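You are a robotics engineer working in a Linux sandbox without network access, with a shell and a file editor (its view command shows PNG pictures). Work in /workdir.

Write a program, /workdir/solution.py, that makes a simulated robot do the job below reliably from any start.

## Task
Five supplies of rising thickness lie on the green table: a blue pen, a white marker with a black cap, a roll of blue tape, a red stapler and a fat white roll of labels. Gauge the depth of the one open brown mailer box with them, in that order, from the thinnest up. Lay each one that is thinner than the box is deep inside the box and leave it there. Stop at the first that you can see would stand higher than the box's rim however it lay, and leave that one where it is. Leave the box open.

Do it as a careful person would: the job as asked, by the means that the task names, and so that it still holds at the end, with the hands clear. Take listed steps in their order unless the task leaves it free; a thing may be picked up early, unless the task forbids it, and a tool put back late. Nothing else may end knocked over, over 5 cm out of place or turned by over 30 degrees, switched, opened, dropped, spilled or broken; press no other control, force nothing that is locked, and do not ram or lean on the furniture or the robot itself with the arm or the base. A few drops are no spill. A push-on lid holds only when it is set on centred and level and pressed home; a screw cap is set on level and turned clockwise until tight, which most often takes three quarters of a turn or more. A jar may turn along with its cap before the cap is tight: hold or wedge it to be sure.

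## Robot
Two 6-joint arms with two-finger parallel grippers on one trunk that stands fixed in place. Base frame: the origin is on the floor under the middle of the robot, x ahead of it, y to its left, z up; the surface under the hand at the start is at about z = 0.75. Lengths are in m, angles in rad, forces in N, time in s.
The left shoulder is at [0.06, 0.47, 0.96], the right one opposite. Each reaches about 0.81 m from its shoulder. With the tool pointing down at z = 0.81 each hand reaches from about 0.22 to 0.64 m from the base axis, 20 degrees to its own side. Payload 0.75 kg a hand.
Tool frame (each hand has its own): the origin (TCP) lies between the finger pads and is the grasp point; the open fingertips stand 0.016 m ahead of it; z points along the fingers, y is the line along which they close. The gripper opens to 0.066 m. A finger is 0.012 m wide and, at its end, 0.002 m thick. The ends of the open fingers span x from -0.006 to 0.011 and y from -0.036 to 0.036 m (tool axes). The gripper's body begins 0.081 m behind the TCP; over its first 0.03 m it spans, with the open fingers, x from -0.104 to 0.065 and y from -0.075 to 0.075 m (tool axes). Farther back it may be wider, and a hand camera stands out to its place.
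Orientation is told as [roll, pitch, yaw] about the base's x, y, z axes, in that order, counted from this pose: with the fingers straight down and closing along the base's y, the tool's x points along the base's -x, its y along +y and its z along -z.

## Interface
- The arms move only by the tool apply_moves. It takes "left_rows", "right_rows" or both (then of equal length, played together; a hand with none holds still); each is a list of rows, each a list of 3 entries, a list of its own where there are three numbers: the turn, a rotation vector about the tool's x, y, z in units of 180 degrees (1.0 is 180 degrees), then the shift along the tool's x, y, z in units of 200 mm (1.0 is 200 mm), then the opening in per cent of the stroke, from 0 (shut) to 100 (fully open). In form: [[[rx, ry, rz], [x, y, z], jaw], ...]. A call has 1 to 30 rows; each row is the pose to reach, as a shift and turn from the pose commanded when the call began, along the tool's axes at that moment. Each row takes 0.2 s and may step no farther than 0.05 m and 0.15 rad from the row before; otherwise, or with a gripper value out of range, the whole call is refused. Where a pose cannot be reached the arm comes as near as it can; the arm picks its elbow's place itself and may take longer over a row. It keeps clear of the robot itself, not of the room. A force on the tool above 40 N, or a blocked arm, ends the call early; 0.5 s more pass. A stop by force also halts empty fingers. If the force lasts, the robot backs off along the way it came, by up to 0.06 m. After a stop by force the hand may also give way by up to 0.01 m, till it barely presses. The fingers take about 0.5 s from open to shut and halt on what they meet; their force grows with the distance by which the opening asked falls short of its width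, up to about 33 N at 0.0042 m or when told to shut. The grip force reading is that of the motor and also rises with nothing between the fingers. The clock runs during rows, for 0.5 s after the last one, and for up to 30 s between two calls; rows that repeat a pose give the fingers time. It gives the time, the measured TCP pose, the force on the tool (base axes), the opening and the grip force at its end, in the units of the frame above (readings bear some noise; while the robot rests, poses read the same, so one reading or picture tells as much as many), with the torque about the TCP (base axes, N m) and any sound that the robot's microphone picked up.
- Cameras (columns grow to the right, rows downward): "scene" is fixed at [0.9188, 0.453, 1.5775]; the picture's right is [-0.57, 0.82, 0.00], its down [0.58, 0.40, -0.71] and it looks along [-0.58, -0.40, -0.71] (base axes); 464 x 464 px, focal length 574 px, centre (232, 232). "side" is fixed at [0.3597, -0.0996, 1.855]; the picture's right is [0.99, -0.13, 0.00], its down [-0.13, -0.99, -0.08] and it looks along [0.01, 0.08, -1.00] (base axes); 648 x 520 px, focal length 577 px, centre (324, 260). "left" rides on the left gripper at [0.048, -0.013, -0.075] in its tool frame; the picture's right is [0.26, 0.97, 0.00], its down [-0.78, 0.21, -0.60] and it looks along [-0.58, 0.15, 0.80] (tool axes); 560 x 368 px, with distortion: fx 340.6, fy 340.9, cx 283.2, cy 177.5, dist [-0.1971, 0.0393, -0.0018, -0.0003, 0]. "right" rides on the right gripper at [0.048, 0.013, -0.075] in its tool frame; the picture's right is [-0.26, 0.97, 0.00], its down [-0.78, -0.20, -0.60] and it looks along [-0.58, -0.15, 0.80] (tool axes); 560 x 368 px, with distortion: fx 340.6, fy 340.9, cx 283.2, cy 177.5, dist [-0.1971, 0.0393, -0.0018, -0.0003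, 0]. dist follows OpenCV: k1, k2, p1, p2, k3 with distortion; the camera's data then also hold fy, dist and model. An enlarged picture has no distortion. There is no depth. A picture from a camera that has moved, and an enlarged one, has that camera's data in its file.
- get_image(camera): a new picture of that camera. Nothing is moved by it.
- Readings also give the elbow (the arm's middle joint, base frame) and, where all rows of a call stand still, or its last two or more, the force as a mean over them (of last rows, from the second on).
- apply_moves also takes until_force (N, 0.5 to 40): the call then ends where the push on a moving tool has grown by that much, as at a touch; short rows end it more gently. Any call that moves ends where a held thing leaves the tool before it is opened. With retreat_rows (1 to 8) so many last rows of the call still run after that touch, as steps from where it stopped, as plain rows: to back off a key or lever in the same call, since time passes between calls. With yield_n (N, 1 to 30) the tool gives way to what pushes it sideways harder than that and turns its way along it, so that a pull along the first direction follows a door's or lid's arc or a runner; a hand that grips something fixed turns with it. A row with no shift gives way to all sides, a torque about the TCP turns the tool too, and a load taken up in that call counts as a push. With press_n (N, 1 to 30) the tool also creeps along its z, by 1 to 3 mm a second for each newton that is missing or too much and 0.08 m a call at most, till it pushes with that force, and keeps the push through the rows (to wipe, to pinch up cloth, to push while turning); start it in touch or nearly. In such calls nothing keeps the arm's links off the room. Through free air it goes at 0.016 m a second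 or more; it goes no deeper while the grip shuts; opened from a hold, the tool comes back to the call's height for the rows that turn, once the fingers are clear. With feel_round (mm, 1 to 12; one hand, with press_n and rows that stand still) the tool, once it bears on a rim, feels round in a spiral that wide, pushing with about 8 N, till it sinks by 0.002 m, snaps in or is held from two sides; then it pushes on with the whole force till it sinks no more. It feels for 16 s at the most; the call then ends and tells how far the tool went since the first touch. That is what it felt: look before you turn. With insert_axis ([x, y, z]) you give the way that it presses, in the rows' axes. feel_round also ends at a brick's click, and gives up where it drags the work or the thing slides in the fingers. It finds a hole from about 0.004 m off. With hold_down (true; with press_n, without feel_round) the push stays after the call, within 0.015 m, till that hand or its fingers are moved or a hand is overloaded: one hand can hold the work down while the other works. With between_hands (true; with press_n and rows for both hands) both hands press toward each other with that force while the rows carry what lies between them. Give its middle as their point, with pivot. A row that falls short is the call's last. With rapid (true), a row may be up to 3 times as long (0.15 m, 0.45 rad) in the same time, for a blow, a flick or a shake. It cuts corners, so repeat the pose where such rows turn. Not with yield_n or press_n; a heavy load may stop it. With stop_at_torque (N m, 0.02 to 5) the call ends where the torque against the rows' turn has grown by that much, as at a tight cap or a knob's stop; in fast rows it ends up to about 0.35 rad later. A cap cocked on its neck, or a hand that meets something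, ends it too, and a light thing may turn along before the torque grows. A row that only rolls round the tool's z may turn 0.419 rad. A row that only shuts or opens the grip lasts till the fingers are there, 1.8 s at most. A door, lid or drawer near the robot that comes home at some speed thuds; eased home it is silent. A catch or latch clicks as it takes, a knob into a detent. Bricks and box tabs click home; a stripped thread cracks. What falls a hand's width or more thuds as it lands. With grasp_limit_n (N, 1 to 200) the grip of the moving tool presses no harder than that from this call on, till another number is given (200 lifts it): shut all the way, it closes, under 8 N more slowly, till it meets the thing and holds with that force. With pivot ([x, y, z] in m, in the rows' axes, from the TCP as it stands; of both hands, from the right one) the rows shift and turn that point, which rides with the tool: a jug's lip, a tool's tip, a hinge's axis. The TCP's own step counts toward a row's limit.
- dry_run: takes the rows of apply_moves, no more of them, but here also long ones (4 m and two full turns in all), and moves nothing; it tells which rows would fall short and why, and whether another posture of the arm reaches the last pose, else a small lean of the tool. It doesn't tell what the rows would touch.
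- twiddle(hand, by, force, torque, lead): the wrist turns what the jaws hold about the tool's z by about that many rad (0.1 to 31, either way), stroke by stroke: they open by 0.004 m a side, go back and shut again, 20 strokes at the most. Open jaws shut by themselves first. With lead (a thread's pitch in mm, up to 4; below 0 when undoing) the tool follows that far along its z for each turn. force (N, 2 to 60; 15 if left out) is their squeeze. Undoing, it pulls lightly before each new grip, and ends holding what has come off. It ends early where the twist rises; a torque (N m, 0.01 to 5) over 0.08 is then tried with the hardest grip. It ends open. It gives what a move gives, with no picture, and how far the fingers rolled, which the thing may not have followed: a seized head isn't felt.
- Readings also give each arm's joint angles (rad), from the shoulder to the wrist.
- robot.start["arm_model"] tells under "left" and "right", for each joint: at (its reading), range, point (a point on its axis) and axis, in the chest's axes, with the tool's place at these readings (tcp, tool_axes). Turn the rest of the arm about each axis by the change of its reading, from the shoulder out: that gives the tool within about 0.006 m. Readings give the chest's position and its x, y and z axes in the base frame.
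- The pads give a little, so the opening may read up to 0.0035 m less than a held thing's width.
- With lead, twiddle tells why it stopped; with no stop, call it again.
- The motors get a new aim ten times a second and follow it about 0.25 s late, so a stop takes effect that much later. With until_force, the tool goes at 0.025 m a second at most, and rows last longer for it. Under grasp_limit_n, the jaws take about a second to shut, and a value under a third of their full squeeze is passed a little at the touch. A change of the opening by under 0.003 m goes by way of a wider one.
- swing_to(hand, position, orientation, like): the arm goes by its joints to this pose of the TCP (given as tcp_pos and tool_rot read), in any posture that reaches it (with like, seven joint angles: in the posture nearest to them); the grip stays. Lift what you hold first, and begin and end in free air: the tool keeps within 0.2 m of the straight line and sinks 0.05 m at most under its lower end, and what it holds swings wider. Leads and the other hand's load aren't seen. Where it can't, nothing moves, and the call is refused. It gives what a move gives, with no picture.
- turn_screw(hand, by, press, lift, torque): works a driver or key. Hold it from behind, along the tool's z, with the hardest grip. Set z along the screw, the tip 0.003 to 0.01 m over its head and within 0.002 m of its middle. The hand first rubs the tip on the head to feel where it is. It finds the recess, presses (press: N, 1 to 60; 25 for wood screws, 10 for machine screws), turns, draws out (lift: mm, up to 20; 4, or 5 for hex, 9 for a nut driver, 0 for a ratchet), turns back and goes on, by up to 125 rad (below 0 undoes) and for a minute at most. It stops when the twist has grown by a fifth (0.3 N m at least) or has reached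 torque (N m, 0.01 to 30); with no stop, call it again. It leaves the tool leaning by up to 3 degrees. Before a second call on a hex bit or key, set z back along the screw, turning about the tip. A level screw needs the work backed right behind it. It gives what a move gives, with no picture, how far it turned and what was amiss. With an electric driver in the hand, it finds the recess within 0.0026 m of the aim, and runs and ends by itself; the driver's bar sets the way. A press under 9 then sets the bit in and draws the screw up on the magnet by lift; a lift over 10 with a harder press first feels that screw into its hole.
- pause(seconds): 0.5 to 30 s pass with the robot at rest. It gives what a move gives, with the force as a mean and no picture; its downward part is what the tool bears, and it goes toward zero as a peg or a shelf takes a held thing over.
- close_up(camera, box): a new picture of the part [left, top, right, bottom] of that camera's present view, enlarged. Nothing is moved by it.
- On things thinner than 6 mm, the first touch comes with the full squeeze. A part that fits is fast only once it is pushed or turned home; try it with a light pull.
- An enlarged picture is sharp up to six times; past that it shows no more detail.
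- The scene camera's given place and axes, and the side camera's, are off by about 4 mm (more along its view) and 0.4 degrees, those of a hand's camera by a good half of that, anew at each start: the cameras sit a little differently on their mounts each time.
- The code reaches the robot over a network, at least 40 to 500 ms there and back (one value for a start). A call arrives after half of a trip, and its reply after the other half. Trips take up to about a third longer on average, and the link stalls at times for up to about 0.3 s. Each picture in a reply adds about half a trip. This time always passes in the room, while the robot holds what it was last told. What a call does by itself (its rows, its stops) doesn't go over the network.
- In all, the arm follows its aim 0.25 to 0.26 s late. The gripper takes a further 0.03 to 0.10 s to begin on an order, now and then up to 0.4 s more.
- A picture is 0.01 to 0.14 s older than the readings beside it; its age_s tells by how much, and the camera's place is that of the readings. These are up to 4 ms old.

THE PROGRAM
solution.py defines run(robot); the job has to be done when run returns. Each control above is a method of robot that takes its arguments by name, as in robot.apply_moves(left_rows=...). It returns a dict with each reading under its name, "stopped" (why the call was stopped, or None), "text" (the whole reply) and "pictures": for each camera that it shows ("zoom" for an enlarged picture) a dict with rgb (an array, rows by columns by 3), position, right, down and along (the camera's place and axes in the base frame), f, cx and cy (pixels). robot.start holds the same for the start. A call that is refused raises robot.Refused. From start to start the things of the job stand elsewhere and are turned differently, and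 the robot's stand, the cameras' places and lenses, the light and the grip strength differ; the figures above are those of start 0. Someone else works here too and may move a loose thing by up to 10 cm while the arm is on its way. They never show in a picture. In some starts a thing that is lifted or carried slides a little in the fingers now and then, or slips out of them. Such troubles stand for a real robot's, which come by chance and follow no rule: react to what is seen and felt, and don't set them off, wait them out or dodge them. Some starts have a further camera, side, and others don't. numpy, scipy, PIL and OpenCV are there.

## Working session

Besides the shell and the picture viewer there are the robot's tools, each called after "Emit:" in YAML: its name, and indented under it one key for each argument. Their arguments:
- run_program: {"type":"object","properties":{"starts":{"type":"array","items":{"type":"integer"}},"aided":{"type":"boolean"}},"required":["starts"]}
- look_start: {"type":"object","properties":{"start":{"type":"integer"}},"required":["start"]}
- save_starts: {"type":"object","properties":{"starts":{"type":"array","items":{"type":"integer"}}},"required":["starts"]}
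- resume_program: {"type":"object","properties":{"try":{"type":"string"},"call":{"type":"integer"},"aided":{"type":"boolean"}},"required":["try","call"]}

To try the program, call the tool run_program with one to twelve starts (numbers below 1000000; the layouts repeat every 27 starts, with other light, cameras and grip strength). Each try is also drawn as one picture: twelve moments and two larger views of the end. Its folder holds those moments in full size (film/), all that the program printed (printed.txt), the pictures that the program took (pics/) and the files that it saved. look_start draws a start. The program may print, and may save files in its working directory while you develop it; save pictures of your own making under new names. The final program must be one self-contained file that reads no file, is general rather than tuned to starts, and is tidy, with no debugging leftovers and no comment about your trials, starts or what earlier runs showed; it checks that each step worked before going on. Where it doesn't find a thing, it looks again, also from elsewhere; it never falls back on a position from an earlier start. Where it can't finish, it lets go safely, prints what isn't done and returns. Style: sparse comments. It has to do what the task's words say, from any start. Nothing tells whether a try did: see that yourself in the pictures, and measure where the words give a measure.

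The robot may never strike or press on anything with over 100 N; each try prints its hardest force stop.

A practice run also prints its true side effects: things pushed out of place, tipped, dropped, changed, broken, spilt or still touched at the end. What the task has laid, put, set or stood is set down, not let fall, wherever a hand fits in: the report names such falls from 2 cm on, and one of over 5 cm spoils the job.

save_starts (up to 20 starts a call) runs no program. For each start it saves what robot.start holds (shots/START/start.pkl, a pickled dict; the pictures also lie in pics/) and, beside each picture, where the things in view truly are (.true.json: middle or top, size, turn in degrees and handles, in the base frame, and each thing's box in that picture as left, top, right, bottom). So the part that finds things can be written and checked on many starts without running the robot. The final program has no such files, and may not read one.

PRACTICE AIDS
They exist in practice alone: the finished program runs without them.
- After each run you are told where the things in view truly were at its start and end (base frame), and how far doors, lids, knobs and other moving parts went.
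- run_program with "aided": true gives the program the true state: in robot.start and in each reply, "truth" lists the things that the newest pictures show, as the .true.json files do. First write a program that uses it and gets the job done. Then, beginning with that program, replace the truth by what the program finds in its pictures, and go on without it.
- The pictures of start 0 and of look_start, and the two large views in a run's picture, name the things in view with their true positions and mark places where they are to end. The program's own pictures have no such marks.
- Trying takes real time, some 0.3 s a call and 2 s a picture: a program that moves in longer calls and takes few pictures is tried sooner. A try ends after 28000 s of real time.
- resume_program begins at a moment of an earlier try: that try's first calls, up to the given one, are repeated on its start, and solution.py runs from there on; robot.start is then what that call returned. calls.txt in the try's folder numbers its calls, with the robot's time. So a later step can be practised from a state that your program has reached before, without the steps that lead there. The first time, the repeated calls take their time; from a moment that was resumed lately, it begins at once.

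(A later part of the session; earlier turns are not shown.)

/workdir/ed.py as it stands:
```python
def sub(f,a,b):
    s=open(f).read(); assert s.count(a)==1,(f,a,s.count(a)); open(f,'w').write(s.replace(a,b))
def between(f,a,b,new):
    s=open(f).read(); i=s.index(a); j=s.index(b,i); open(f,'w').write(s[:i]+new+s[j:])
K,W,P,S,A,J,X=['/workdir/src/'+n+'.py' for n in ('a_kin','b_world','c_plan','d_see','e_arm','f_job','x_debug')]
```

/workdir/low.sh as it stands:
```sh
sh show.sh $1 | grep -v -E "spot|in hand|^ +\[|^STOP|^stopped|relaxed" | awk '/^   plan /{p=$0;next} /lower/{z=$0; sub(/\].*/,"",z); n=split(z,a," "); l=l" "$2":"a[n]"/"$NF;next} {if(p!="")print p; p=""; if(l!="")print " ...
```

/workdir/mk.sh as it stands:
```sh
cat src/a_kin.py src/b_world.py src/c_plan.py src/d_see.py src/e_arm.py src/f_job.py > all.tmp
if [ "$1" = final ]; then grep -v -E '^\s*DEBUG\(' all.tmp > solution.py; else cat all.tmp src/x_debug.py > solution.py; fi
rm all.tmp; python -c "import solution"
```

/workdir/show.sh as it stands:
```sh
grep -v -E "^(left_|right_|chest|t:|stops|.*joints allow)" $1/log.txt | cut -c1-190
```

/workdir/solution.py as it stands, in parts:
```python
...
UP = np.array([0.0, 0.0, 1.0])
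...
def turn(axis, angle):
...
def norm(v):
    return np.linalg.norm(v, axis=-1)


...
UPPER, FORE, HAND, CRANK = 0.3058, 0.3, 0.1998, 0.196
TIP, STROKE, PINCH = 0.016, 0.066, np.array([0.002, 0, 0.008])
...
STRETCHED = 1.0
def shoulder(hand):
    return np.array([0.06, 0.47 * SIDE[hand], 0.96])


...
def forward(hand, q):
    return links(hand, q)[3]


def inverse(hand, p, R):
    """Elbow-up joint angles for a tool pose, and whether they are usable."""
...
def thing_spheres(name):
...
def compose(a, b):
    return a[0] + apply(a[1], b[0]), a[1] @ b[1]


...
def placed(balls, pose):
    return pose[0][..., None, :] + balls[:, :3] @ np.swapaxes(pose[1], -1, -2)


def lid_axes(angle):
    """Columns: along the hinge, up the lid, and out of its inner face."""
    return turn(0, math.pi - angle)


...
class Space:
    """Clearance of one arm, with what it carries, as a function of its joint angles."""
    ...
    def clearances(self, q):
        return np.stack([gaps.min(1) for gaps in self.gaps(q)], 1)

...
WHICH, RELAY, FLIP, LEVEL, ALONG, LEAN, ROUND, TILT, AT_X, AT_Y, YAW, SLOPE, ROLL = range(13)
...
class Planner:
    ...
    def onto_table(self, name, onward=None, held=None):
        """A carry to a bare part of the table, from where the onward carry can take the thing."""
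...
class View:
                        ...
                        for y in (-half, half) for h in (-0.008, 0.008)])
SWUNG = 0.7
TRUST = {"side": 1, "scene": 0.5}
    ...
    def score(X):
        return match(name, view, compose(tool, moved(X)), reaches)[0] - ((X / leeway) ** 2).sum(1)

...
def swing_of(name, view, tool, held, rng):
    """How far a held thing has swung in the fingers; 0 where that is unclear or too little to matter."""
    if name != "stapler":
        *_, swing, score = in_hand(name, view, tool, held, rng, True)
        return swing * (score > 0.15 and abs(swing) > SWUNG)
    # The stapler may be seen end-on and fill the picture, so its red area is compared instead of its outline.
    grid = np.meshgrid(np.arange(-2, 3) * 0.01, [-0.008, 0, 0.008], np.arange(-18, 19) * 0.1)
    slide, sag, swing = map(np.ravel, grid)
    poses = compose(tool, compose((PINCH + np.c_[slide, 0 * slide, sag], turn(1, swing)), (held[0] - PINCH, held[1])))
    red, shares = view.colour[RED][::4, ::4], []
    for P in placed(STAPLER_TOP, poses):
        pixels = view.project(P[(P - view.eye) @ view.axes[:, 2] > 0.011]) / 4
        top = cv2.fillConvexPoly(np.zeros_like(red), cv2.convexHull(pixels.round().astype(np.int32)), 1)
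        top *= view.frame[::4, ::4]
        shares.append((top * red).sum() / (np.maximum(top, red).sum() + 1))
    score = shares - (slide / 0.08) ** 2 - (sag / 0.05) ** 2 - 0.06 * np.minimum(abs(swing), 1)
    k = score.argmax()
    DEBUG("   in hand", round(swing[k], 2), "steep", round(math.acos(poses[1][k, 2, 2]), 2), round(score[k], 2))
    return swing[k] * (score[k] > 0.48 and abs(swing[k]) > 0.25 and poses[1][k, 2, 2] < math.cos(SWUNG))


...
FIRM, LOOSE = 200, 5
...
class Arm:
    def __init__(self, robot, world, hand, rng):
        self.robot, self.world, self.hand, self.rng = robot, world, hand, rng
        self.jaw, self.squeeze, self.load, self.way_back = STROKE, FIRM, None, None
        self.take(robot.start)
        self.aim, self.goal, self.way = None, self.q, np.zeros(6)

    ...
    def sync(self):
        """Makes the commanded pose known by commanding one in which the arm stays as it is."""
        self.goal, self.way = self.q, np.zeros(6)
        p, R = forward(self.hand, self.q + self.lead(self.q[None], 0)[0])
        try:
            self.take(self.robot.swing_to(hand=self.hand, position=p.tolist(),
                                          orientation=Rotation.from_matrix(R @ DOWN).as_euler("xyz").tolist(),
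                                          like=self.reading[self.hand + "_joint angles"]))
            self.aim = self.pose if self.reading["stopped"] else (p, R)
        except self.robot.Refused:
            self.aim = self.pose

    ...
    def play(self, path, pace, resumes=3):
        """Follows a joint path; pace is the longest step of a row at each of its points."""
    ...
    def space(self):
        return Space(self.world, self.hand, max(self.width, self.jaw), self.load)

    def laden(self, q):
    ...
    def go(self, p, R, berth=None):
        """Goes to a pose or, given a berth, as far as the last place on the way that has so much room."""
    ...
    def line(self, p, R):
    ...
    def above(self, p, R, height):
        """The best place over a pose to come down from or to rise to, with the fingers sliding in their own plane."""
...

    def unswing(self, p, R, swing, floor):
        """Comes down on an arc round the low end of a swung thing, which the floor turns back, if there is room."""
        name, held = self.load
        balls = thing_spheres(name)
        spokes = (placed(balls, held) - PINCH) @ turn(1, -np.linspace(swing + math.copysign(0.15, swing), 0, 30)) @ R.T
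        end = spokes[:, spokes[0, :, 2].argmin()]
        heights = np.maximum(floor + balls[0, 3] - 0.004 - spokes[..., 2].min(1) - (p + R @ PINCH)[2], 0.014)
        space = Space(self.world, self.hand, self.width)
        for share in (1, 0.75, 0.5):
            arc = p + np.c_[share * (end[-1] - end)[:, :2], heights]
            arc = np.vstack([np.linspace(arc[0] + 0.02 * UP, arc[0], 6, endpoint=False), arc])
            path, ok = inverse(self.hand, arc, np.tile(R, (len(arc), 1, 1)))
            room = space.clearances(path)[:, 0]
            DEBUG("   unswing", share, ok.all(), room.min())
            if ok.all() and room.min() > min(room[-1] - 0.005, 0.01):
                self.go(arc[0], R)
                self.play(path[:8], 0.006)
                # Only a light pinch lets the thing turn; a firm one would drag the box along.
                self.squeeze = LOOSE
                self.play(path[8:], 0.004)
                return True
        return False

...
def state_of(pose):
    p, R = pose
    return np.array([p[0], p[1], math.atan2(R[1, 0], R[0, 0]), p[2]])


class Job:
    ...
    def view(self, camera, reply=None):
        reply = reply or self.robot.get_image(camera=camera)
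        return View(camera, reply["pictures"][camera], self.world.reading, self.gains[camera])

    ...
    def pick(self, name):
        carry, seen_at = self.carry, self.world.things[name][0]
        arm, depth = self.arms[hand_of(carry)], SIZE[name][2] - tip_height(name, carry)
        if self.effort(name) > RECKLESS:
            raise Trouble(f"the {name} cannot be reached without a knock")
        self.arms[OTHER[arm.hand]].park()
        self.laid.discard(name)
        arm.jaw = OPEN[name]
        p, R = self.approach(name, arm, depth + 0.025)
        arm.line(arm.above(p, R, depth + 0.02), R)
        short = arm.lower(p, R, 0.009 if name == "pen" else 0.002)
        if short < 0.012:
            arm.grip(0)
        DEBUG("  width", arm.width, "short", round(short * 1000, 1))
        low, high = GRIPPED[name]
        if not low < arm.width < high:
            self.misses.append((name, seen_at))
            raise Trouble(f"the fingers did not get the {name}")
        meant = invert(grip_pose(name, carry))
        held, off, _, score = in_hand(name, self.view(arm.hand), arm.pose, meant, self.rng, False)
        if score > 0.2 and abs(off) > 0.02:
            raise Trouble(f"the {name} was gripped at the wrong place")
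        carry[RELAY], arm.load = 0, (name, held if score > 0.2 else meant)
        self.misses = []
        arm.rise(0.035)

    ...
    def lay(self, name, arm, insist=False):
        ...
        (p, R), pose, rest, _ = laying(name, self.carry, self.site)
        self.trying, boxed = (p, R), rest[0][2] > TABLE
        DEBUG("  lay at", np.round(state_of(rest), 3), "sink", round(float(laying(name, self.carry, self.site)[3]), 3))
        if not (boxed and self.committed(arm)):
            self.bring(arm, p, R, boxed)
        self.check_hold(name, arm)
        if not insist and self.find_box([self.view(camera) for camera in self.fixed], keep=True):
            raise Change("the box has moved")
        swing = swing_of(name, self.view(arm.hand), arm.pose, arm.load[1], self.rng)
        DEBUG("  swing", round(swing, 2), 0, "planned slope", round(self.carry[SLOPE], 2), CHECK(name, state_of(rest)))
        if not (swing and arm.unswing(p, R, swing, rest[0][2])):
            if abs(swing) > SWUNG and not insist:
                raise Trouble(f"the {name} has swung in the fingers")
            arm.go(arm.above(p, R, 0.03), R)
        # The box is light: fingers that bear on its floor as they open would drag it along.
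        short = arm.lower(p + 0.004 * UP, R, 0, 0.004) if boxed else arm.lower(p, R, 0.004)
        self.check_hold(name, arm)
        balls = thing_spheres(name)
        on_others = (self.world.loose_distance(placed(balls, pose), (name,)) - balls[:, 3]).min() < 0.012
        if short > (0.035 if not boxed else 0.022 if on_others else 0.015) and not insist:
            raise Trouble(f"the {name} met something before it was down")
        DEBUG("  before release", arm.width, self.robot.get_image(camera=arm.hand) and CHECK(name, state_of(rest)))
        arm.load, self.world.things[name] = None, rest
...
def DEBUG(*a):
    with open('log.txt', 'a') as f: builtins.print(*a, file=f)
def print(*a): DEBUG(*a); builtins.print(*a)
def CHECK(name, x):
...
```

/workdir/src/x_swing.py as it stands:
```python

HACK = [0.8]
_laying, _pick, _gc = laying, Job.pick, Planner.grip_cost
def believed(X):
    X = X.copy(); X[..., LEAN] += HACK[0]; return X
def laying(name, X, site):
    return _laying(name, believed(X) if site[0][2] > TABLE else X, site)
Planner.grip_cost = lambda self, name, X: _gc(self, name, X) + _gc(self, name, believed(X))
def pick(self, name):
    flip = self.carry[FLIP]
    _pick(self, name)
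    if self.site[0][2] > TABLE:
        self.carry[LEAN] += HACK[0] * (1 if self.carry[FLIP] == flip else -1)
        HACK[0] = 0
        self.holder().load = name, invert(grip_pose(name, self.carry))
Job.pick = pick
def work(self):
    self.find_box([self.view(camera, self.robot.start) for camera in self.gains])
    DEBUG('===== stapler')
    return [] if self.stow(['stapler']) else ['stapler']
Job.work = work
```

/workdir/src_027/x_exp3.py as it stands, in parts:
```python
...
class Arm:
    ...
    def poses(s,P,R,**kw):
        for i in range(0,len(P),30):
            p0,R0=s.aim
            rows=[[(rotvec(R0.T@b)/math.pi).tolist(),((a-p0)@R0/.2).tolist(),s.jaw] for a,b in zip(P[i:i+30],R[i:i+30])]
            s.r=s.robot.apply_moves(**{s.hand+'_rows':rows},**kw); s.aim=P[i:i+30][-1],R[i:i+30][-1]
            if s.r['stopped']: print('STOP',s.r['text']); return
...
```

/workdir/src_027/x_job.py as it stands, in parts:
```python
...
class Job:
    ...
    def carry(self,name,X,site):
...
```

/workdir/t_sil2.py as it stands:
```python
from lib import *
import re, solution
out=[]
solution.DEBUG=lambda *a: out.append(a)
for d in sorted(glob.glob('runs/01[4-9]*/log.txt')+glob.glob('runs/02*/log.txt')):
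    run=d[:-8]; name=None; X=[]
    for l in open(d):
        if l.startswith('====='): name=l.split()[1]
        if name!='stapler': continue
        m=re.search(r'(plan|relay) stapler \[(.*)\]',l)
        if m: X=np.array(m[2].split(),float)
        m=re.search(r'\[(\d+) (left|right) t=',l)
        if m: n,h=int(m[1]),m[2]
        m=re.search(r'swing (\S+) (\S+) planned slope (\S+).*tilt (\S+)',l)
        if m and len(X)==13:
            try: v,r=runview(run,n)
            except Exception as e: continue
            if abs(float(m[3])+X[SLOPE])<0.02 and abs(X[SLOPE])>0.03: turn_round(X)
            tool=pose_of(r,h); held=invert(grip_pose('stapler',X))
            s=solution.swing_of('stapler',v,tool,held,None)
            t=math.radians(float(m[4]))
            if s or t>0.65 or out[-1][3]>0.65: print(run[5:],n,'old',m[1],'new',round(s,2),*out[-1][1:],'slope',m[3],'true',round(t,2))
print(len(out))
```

Emit:
run_program:
  starts: [20,17,2]
  aided: true

```text
start 20: the program ran to its end; ended at 278 s after 138 calls; force stops 0; side effects: none; picture: runs/031_start20/film.png
truly, at the start (base frame, m): pen middle [0.307, 0.162, 0.755], turned -68.0 degrees; mailer box top [0.65, 0.023, 0.753], turned 100.0 degrees; marker pen middle [0.243, -0.106, 0.759], turned -71.0 degrees; masking tape middle [0.368, 0.458, 0.762], turned -24.0 degrees; stapler middle [0.368, -0.229, 0.766], turned 137.0 degrees; dust flap middle [0.447, 0.156, 0.981], turned to 0.0 degrees (shut 0.0, open 60.0); mailer box lid middle [0.446, -0.014, 0.97], turned to 112.2 degrees (shut 0.0, open 112.0); front flap middle [0.379, -0.027, 1.148], turned to 90.0 degrees (shut 0.0, open 90.0); dust flap middle [0.508, -0.173, 0.981], turned to 0.0 degrees (shut 0.0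, open 60.0); stapler arm middle [0.367, -0.228, 0.791], turned to -0.0 degrees (shut 0.0, open 9.0); label roll middle [0.32, -0.358, 0.803], turned -90.0 degrees; mailer box middle [0.649, 0.023, 0.792], turned 100.0 degrees; bagged navy top middle [0.617, 0.477, 0.782], turned -88.0 degrees
truly, at the end (base frame, m): pen middle [0.307, 0.162, 0.755], turned -68.0 degrees; mailer box top [0.646, 0.038, 0.753], turned 103.0 degrees; marker pen middle [0.243, -0.106, 0.759], turned -71.0 degrees; masking tape middle [0.368, 0.458, 0.762], turned -24.0 degrees; stapler middle [0.654, 0.097, 0.769], turned 125.0 degrees; label roll middle [0.32, -0.358, 0.803], turned -90.0 degrees; dust flap middle [0.437, 0.163, 0.981], turned to 3.6 degrees (shut 0.0, open 60.0); front flap middle [0.38, -0.025, 1.149], turned to 90.7 degrees (shut 0.0, open 90.0); mailer box lid middle [0.445, -0.01, 0.971], turned to 111.7 degrees (shut 0.0, open 112.0)
truly, parts that move: dust flap turns from 0 (shut) to 60 (open) degrees: 0 at the start, 0 to 3.5 on the way, 3.5 at the end; mailer box lid turns from 0 (shut) to 112 (open) degrees: 112.2 at the start, 111.7 to 112.2 on the way, 111.7 at the end; front flap turns from 0 (shut) to 90 (open) degrees: 90 at the start, 90 to 90.7 on the way, 90.7 at the end; dust flap turns from 0 (shut) to 60 (open) degrees: 0 at the start, 0 to 0.2 on the way, 0.2 at the end; stapler arm turns from 0 (shut) to 9 (open) degrees: -0 at the start, -0 to 6 on the way, -0 at the end; dust flap turns from 0 (shut) to 60 (open) degrees: 0 at the start, 0 to 3.6 on the way, 3.6 at the end; front flap turns from 0 (shut) to 90 (open) degrees: 90 at the start, 90 to 90 on the way, 90 at the end; front flap turns from 0 (shut) to 90 (open) degrees: 0 at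 the start, 0 to 0 on the way, 0 at the end
Trying again: the stapler has swung in the fingers.
Trying again: the stapler has swung in the fingers.
Trying again: the stapler has swung in the fingers.
Trying again: the stapler has swung in the fingers.
Trying again: the stapler has swung in the fingers.
Trying again: the stapler met something before it was down.
Trying again: the stapler met something before it was down.
Trying again: the stapler met something before it was down.
Trying again: the stapler met something before it was down.
Done.

start 17: the program ran to its end; ended at 361 s after 152 calls; force stops 0; side effects: none; picture: runs/031_start17/film.png
truly, at the start (base frame, m): pen middle [0.383, 0.106, 0.755], turned -101.0 degrees; mailer box top [0.648, 0.047, 0.753], turned 89.0 degrees; marker pen middle [0.225, -0.128, 0.759], turned -115.0 degrees; masking tape middle [0.341, 0.32, 0.762], turned -142.0 degrees; stapler middle [0.341, -0.263, 0.766], turned 124.0 degrees; front flap middle [0.373, 0.05, 1.148], turned to 89.2 degrees (shut 0.0, open 90.0); dust flap middle [0.474, 0.216, 0.981], turned to 0.2 degrees (shut 0.0, open 60.0); mailer box lid middle [0.44, 0.05, 0.97], turned to 112.2 degrees (shut 0.0, open 112.0); dust flap middle [0.47, -0.118, 0.981], turned to 0.2 degrees (shut 0.0, open 60.0); stapler arm middle [0.34, -0.262, 0.791], turned to -0.0 degrees (shut 0.0, open 9.0)
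truly, at the end (base frame, m): pen middle [0.383, 0.106, 0.755], turned -101.0 degrees; mailer box top [0.648, 0.047, 0.753], turned 89.0 degrees; marker pen middle [0.225, -0.128, 0.759], turned -115.0 degrees; masking tape middle [0.341, 0.32, 0.762], turned -142.0 degrees; stapler middle [0.271, -0.255, 0.766], turned 41.0 degrees; stapler arm middle [0.272, -0.254, 0.791], turned to -0.0 degrees (shut 0.0, open 9.0); front flap middle [0.373, 0.05, 1.148], turned to 89.0 degrees (shut 0.0, open 90.0); label roll middle [0.315, -0.45, 0.803], turned -90.0 degrees; mailer box lid middle [0.44, 0.05, 0.97], turned to 112.3 degrees (shut 0.0, open 112.0); dust flap middle [0.474, 0.217, 0.981], turned to 0.5 degrees (shut 0.0, open 60.0); dust flap middle [0.47, -0.118, 0.981], turned to 0.5 degrees (shut 0.0, open 60.0)
truly, parts that move: front flap turns from 0 (shut) to 90 (open) degrees: 89.2 at the start, 0 to 89.2 on the way, 89 at the end; dust flap turns from 0 (shut) to 60 (open) degrees: 0.2 at the start, 0.2 to 0.5 on the way, 0.5 at the end; mailer box lid turns from 0 (shut) to 112 (open) degrees: 112.2 at the start, 112.2 to 112.3 on the way, 112.3 at the end; dust flap turns from 0 (shut) to 60 (open) degrees: 0.2 at the start, 0.2 to 0.5 on the way, 0.5 at the end; stapler arm turns from 0 (shut) to 9 (open) degrees: -0 at the start, -0 to 2.1 on the way, -0 at the end; dust flap turns from 0 (shut) to 60 (open) degrees: 0.5 at the start, 0.5 to 0.5 on the way, 0.5 at the end; dust flap turns from 0 (shut) to 60 (open) degrees: 0 at the start, 0 to 0 on the way, 0 at the end; mailer box lid turns from 0 (shut) to 112 (open) degrees: 112.3 at the start, 112.3 to 112.3 on the way, 112.3 at the end
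Trying again: the stapler has swung in the fingers.
Trying again: the stapler has swung in the fingers.
Trying again: the stapler has swung in the fingers.
Trying again: the stapler has swung in the fingers.
Trying again: the stapler has swung in the fingers.
Trying again: the stapler has swung in the fingers.
Trying again: the stapler has swung in the fingers.
Trying again: the stapler has swung in the fingers.
Trying again: the stapler has swung in the fingers.
Trying again: the stapler has swung in the fingers.
Not done: not in the box: stapler

start 2: the program ran to its end; ended at 186 s after 95 calls; force stops 1, the hardest at 40 N; side effects: none; picture: runs/031_start2/film.png
truly, at the start (base frame, m): pen middle [0.287, 0.113, 0.755], turned 132.0 degrees; mailer box top [0.647, 0.04, 0.753], turned -177.0 degrees; marker pen middle [0.378, -0.029, 0.759], turned 71.0 degrees; masking tape middle [0.345, 0.346, 0.762], turned 124.0 degrees; stapler middle [0.362, -0.303, 0.766], turned 165.0 degrees; dust flap middle [0.489, -0.144, 0.981], turned to 0.0 degrees (shut 0.0, open 60.0); stapler arm middle [0.361, -0.303, 0.791], turned to -0.0 degrees (shut 0.0, open 9.0); mailer box lid middle [0.657, -0.167, 0.97], turned to 112.2 degrees (shut 0.0, open 112.0); front flap middle [0.661, -0.235, 1.148], turned to 90.0 degrees (shut 0.0, open 90.0); label roll middle [0.273, -0.45, 0.803], turned -90.0 degrees
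truly, at the end (base frame, m): pen middle [0.287, 0.113, 0.755], turned 132.0 degrees; mailer box top [0.646, 0.04, 0.753], turned -177.0 degrees; marker pen middle [0.378, -0.029, 0.759], turned 71.0 degrees; masking tape middle [0.345, 0.346, 0.762], turned 124.0 degrees; stapler middle [0.618, 0.093, 0.769], turned -167.0 degrees; label roll middle [0.273, -0.45, 0.803], turned -90.0 degrees; dust flap middle [0.489, -0.146, 0.981], turned to 0.5 degrees (shut 0.0, open 60.0)
truly, parts that move: dust flap turns from 0 (shut) to 60 (open) degrees: 0 at the start, 0 to 0.5 on the way, 0.5 at the end; stapler arm turns from 0 (shut) to 9 (open) degrees: -0 at the start, -0 to 0.3 on the way, -0 at the end; mailer box lid turns from 0 (shut) to 112 (open) degrees: 112.2 at the start, 112.2 to 112.9 on the way, 112.9 at the end; front flap turns from 0 (shut) to 90 (open) degrees: 90 at the start, 0 to 90 on the way, 0 at the end; dust flap turns from 0 (shut) to 60 (open) degrees: 0 at the start, 0 to 0.1 on the way, 0.1 at the end; dust flap turns from 0 (shut) to 60 (open) degrees: 0 at the start, 0 to 0.2 on the way, 0.2 at the end; front flap turns from 0 (shut) to 90 (open) degrees: 90 at the start, 90 to 90 on the way, 90 at the end; front flap turns from 0 (shut) to 90 (open) degrees: 0 at the start, 0 to 0 on the way, 0 at the end
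Trying again: the stapler met something before it was down.
Trying again: the stapler met something before it was down.
Done.
```

```bash
cd /workdir; for s in 20 17 2; do echo == $s; sh low.sh runs/031_start$s | tail -14 | cut -c1-150; grep -E "in hand.*steep" runs/031_start$s/log.txt; done
```

```text
== 20
Trying again: the stapler met something before it was down.
   plan stapler [ 0.598  0.    -0.028  0.03  -0.     0.479  0.    -0.003  0.106  0.002  0.412  0.186  0.007 8.45
  lay at [0.658 0.093 2.166 0.753 sink 0.013
box [0.657 0.016 [100.5 112.2 0.0794 0.45 False | err [ 7. -7. 0.5 lid 112.0
  swing 0.4 0 planned slope 0.19 | err [-52. -21. -3 tilt 45 z [0.767, 0.897
   unswing 1 True 0.0082177022844553
   unswing 0.75 True 0.012846537530422211
go left room [ 7. 44. 63. 37. ends [13.  7. len 165 s e [0.97 0.87
   lower 14:25.3/-8.5 11:11.7/3.0 8:11.6/5.1 5:10.5/7.4 2:9.5/7.1 -1:3./3.8 -4:-4.7/5.7
  before release 0.0304 | err [  9. -16. -1 tilt 23 z [0.751, 0.841
  follow stapler [ -2.4   1.5 180.1   1.7 0.41 0.67 | err [ 2. -3. 179 tilt 0 z [0.753, 0.785
Done.
go left room [  25.   37.   86. 1012. ends [25. 90. len 1152 s e [-0.24  2.14
go right room [  47.  169.  106. 1012. ends [47. 97. len 576 s e [-0.24  2.14
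   in hand 0.1 steep 0.1 0.86
   in hand 0.9 steep 1.08 0.77
   in hand 0.7 steep 0.88 0.77
   in hand 0.9 steep 1.08 0.78
   in hand 0.9 steep 1.08 0.78
   in hand 0.7 steep 0.88 0.79
   in hand 0.7 steep 0.88 0.79
   in hand 0.6 steep 0.87 0.79
   in hand 0.6 steep 0.83 0.7
   in hand 0.4 steep 0.63 0.68
   in hand 0.4 steep 0.79 0.72
== 17
Trying again: the stapler has swung in the fingers.
Not done: not in the box: stapler
   relay stapler [-0.805  0.    -0.171  0.003 -0.002  0.284  0.    -0.007 -0.084 -0.249  0.787  0.     0.    0.0
  lay at [ 0.265 -0.261  0.787  0.75  sink 0.0
go right room [22. 82. 33. 54. ends [22. 83. len 1257 s e [-0.24  2.14
go left room [  49.  133.   99. 1012. ends [49. 97. len 570 s e [-0.24  2.14
go right room [ 28.  89. 109.  48. ends [83. 28. len 474 s e [0.18 1.96
  swing 0.9 0 planned slope 0.0 | err [-6. -9. 3 tilt 44 z [0.801, 0.928
   unswing 1 True 0.017044068962335585
go right room [ 17.  53. 109.  68. ends [28. 17. len 120 s e [0.33 1.89
   lower 14:17.1/-8.4 11:13.2/5.7
  before release 0.0329 | err [-8. -8. 3 tilt 9 z [0.749, 0.805
  follow stapler [10.2 11.3 -2.8  0.8 0.37 0.59 | err [4. 6. 1 tilt 0 z [0.75, 0.782
go right room [  43.   36.  111. 1012. ends [ 43. 116. len 483 s e [-0.24  2.14
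   in hand -1.7 steep 1.7 0.53
   in hand 0.0 steep 0.03 0.76
   in hand 0.8 steep 1.41 0.69
   in hand 0.8 steep 1.41 0.72
   in hand 0.9 steep 1.51 0.72
   in hand 0.9 steep 1.51 0.75
   in hand 0.9 steep 1.51 0.77
   in hand 0.9 steep 1.51 0.78
   in hand 0.9 steep 1.51 0.77
   in hand 0.9 steep 1.51 0.76
   in hand 0.9 steep 1.51 0.74
   in hand 0.8 steep 1.41 0.73
   in hand 0.9 steep 0.89 0.74
== 2
  swing -0.0 0 planned slope 0.0 | err [-51.  -9. -23 tilt 43 z [0.752, 0.881
go left room [44. 38. 65. 75. ends [54. 44. len 120 s e [1.06 0.69
   lower 14:28.1/11.7
Trying again: the stapler met something before it was down.
   plan stapler [ 0.887  0.     0.569  0.744 -0.     0.441  0.    -0.     0.07  -0.053  0.079 -0.091  0.1   1.46
  lay at [ 0.591  0.09  -3.026  0.753 sink 0.007
box [0.642 0.044 [182.5 112.7 0.0811 0.4 False | err [-4.  4. -0.5 lid 112.6
  swing -0.0 0 planned slope -0.09 | err [ 3. 41. 69 tilt 38 z [0.754, 0.874
go left room [40. 38. 55. 66. ends [47. 40. len 234 s e [1.05 0.65
   lower 14:17.5/9.1 11:16.5/5.9 8:16.4/8.2 5:15./9.6 2:14.7/10.0 -1:14.1/9.3
  before release 0.032 | err [-17.  -2. -5 tilt 22 z [0.756, 0.844
  follow stapler [23.4 -1.3  4.8  7.6 0.52 0.53 | err [-4. -4. -2 tilt 0 z [0.753, 0.785
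Done.
go left room [  51.   47.   58. 1012. ends [ 51. 124. len 948 s e [-0.24  2.14
   in hand 0.2 steep 0.2 0.61
   in hand -0.7 steep 0.69 0.61
   in hand -0.6 steep 0.64 0.61
   in hand -0.5 steep 0.54 0.63
```

```bash
cd /workdir; sh low.sh runs/031_start20 | grep -E "swing|lower|lay at|Trying|TEXT" | tail -32 | cut -c1-130; echo; sh low.sh runs/031_start17 | grep -E "swing|lower|lay at|width|TEXT" | head -22 | cut -c1-130
```

```text
   unswing 0.5 True 0.004695067942142486
Trying again: the stapler has swung in the fingers.
  lay at [0.686 0.099 2.195 0.753 sink 0.017
  swing 0.7 0 planned slope 0.25 | err [49. 12. 5 tilt 56 z [0.809, 0.954
   unswing 1 True 0.000400670468807221
   unswing 0.75 True 0.004270852208137513
   unswing 0.5 True 0.010413461029529572
   lower 14:27./-7.4
Trying again: the stapler met something before it was down.
  lay at [0.579 0.052 1.656 0.753 sink 0.015
  swing 0.6 0 planned slope 0.22 | err [-109.  -53. -26 tilt 50 z [0.752, 0.888
   unswing 1 True -0.0194447917714715
   unswing 0.75 True -0.012288929367437959
   unswing 0.5 True -0.00504352355748415
   lower 14:17.9/5.3 11:17.9/6.4 8:17.8/8.8
Trying again: the stapler met something before it was down.
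  lay at [0.63  0.068 1.775 0.753 sink 0.015
  swing 0.6 0 planned slope 0.22 | err [49.  6. 4 tilt 44 z [0.751, 0.881
   unswing 1 True -0.015556130380369723
   unswing 0.75 True -0.007522233933210373
   unswing 0.5 True 0.00047464185953140225
   lower 14:17.5/7.0 11:17.2/7.2 8:16.7/8.2
Trying again: the stapler met something before it was down.
  lay at [0.711 0.101 2.259 0.753 sink 0.024
  swing 0.0 0 planned slope 0.36 | err [81. 20. 29 tilt 38 z [0.753, 0.87
   lower 14:27./-9.0
Trying again: the stapler met something before it was down.
  lay at [0.658 0.093 2.166 0.753 sink 0.013
  swing 0.4 0 planned slope 0.19 | err [-52. -21. -3 tilt 45 z [0.767, 0.897
   unswing 1 True 0.0082177022844553
   unswing 0.75 True 0.012846537530422211
   lower 14:25.3/-8.5 11:11.7/3.0 8:11.6/5.1 5:10.5/7.4 2:9.5/7.1 -1:3./3.8 -4:-4.7/5.7

   lower 14:15./5.3 11:12./5.6 8:8.2/6.3 5:5.4/5.4 2:2.3/6.0 -1:-1.3/6.3
  width 0.0375 short -1.3
  lay at [ 0.308 -0.01  -1.153  0.75  sink 0.0
  swing -1.7 0 planned slope 0.0 | err [-14.  44. 4 tilt 48 z [0.755, 0.889
   unswing 1 True 0.039102620273828506
   lower 14:19.9/-9.6 11:13.6/4.3 8:10./3.1 5:6.4/3.5 2:2.9/3.3 -1:2.6/7.0 -4:1.4/10.0 -7:1.1/11.4
   lower 14:13.3/5.0 11:10.2/4.5 8:7.3/5.1 5:3./5.8 2:0.2/6.1 -1:-2.8/5.0
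  width 0.0375 short -2.8
  lay at [ 0.318 -0.047  1.946  0.75  sink 0.0
  swing 0.0 0 planned slope -0.0 | err [  6. -14. 3 tilt 4 z [0.854, 0.897
   lower 14:23.3/-7.9 11:11.1/2.8 8:8.5/1.6 5:4.3/3.2 2:2.4/3.9 -1:0.7/5.6 -4:0.4/9.2
   lower 14:14.3/5.0 11:10.8/6.0 8:7.4/5.5 5:4.8/5.5 2:1.5/5.7 -1:-1.7/4.9
  width 0.0331 short -1.7
  lay at [ 0.66  -0.013 -2.089  0.753 sink 0.037
  swing 0.8 0 planned slope 0.59 | err [-2.  8. 21 tilt 82 z [0.851, 1.006
   unswing 1 True -0.02812451234459877
   unswing 0.75 True -0.021468768533319235
   unswing 0.5 True -0.012254455298185349
  lay at [ 0.667 -0.013 -2.011  0.753 sink 0.037
  swing 0.8 0 planned slope 0.6 | err [5. 8. 26 tilt 82 z [0.853, 1.008
   unswing 1 True -0.02644779270887375
   unswing 0.75 True -0.02032090647518635
```

```bash
cd /workdir; python - <<'E'
from ed import *
sub(W,'''def lid_axes(angle):''','''def swung(held, angle, shift=0):
    """A held thing's pose in the tool frame after it has turned about the pinch."""
    return compose((PINCH + shift, turn(1, angle)), (held[0] - PINCH, held[1]))


def lid_axes(angle):''')
sub(S,'''    poses = compose(tool, compose((PINCH + np.c_[slide, 0 * slide, sag], turn(1, swing)), (held[0] - PINCH, held[1])))
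''','''    poses = compose(tool, swung(held, swing, np.c_[slide, 0 * slide, sag]))
''')
sub(S,'''    DEBUG("   in hand", round(swing[k], 2), "steep", round(math.acos(poses[1][k, 2, 2]), 2), round(score[k], 2))
    return swing[k] * (score[k] > 0.48 and abs(swing[k]) > 0.25 and poses[1][k, 2, 2] < math.cos(SWUNG))
''','''    steeper = math.acos(poses[1][k, 2, 2]) - math.acos(min(tool[1][2] @ held[1][:, 2], 1))
    DEBUG("   in hand", round(swing[k], 2), "steep", round(steeper, 2), round(score[k], 2))
    return swing[k] * (score[k] > 0.48 and steeper > 0.33)
''')
sub(A,'''        self.jaw, self.squeeze, self.load, self.way_back = STROKE, FIRM, None, None
''','''        self.jaw, self.squeeze = STROKE, FIRM
        self.load, self.swing, self.way_back = None, 0, None
''')
sub(A,'''        return Space(self.world, self.hand, max(self.width, self.jaw), self.load)
''','''        load = self.load and (self.load[0], swung(self.load[1], self.swing))
        return Space(self.world, self.hand, max(self.width, self.jaw), load)
''')
between(A,'    def unswing(','        self.goal, self.way = self.q, np.zeros(6)\n        tips','''    def arc(self, p, R, floor):
        """A path down to a pose round the low end of a swung load, which the floor turns back; None without room."""
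        name, held = self.load
        balls, angles = thing_spheres(name), np.linspace(self.swing + math.copysign(0.1, self.swing), 0, 30)
        spokes = (placed(balls, swung(held, angles)) - PINCH) @ R.T
        end = spokes[:, spokes[0, :, 2].argmin()]
        heights = np.maximum(floor + balls[0, 3] - 0.004 - spokes[..., 2].min(1) - (p + R @ PINCH)[2], 0.014)
        space = Space(self.world, self.hand, self.width)
        for share in (1, 0.75):
            arc = p + np.c_[share * (end[-1] - end)[:, :2], heights]
            arc = np.vstack([np.linspace(arc[0] + 0.02 * UP, arc[0], 6, endpoint=False), arc])
            path, ok = inverse(self.hand, arc, np.tile(R, (len(arc), 1, 1)))
            room = space.clearances(path)[:, 0]
            DEBUG("   unswing", share, ok.all(), room.min())
            if ok.all() and room.min() > min(room[-1] - 0.005, 0.01):
                return path
        return None

    def unswing(self, arc):
        """Only a light pinch lets the load turn; a firm one would drag the box along."""
        self.go(*forward(self.hand, arc[0]))
        self.play(arc[:7], 0.006)
        self.squeeze = LOOSE
        self.play(arc[7:], 0.004)

    def lower(self, p, R, beyond, back_off=0.0):
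        """Steps down to a pose, or this far beyond it, until a touch; returns how far above the pose it got."""
        outward = p - HAND * R[:, 2] - shoulder(self.hand)
        slant = max(0.05 - outward[2] / norm(outward), 0) * (self.goal[2] < STRETCHED)
        up, heights, pushes = UP + slant * outward / norm(outward), [], []
        first = np.clip(forward(self.hand, self.goal)[0][2] - p[2] - 0.002, 0.004, 0.014)
        for step, aim in enumerate(np.arange(first, -0.026, -0.003)):
            self.line(p + aim * up, R)
            heights.append(self.pose[0][2] - p[2])
            pushes.append(max(self.reading[self.hand + "_contact_force"][2], 1))
            DEBUG("   lower", round(aim * 1000), "pos", np.round((self.pose[0] - p) * 1000, 1), self.reading[self.hand + "_contact_force"])
            touched = (step > 1 and heights[-3] - heights[-1] < 0.001 or heights[-1] > aim + 0.013 and pushes[-1] > 4
                       or pushes[-1] > min(np.median(pushes[:3]) + 7, 15))
            if touched or heights[-1] < 0.0015 - beyond:
                break
''')
between(J,'        swing = swing_of(','        # The box is light','''        arm.swing = swing_of(name, self.view(arm.hand), arm.pose, arm.load[1], self.rng)
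        DEBUG("  swing", round(arm.swing, 2), 0, "planned slope", round(self.carry[SLOPE], 2), CHECK(name, state_of(rest)))
        arc = arm.arc(p, R, rest[0][2]) if arm.swing else None
        if arc is not None:
            arm.unswing(arc)
        elif boxed and abs(arm.swing) > SWUNG:
            print(f"The {name} has swung in the fingers: gripping it anew.")
            self.carry, self.site = self.planner.onto_table(name, self.planner.plans[name], self.carry)[0]
            return self.lay(name, arm)
        else:
            arm.go(arm.above(p, R, 0.03), R)
            arm.squeeze = LOOSE if arm.swing else FIRM
        arm.swing = 0
''')
sub(J,'''        carry[RELAY], arm.load = 0, (name, held if score > 0.2 else meant)
''','''        carry[RELAY], arm.load, arm.swing = 0, (name, held if score > 0.2 else meant), 0
''')
sub(S,'SWUNG = 0.7','SWUNG = 0.65')
E
sh mk.sh; python t_sil2.py 2>&1 | tail -16; cat src/x_swing.py >> solution.py
```

```text
023_start36 314 old 0.66 new 1.1 1.1 steep 1.09 0.62 slope 0.6 true 1.76
024_start36 260 old -0.45 new 0.0 1.8 steep 1.8 0.44 slope 0.0 true 0.12
027_start74 241 old 0.6 new 0.7 0.7 steep 0.69 0.62 slope 0.31 true 1.19
027_start74 247 old 0.6 new 0.6 0.6 steep 0.59 0.61 slope 0.31 true 1.12
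027_start74 253 old 0.6 new 0.5 0.5 steep 0.49 0.61 slope 0.31 true 1.08
027_start74 259 old 0.45 new 0.6 0.6 steep 0.58 0.56 slope 0.31 true 1.06
027_start74 265 old 0.45 new 0.4 0.4 steep 0.39 0.59 slope 0.31 true 0.99
027_start74 271 old 0.6 new 0.6 0.6 steep 0.58 0.57 slope 0.53 true 0.94
027_start74 277 old 0.45 new 0.5 0.5 steep 0.5 0.64 slope 0.19 true 1.1
027_start74 283 old 0.3 new 0.4 0.4 steep 0.4 0.64 slope 0.54 true 0.73
027_start74 293 old 0.45 new 0.5 0.5 steep 0.5 0.58 slope 0.2 true 1.03
72
```

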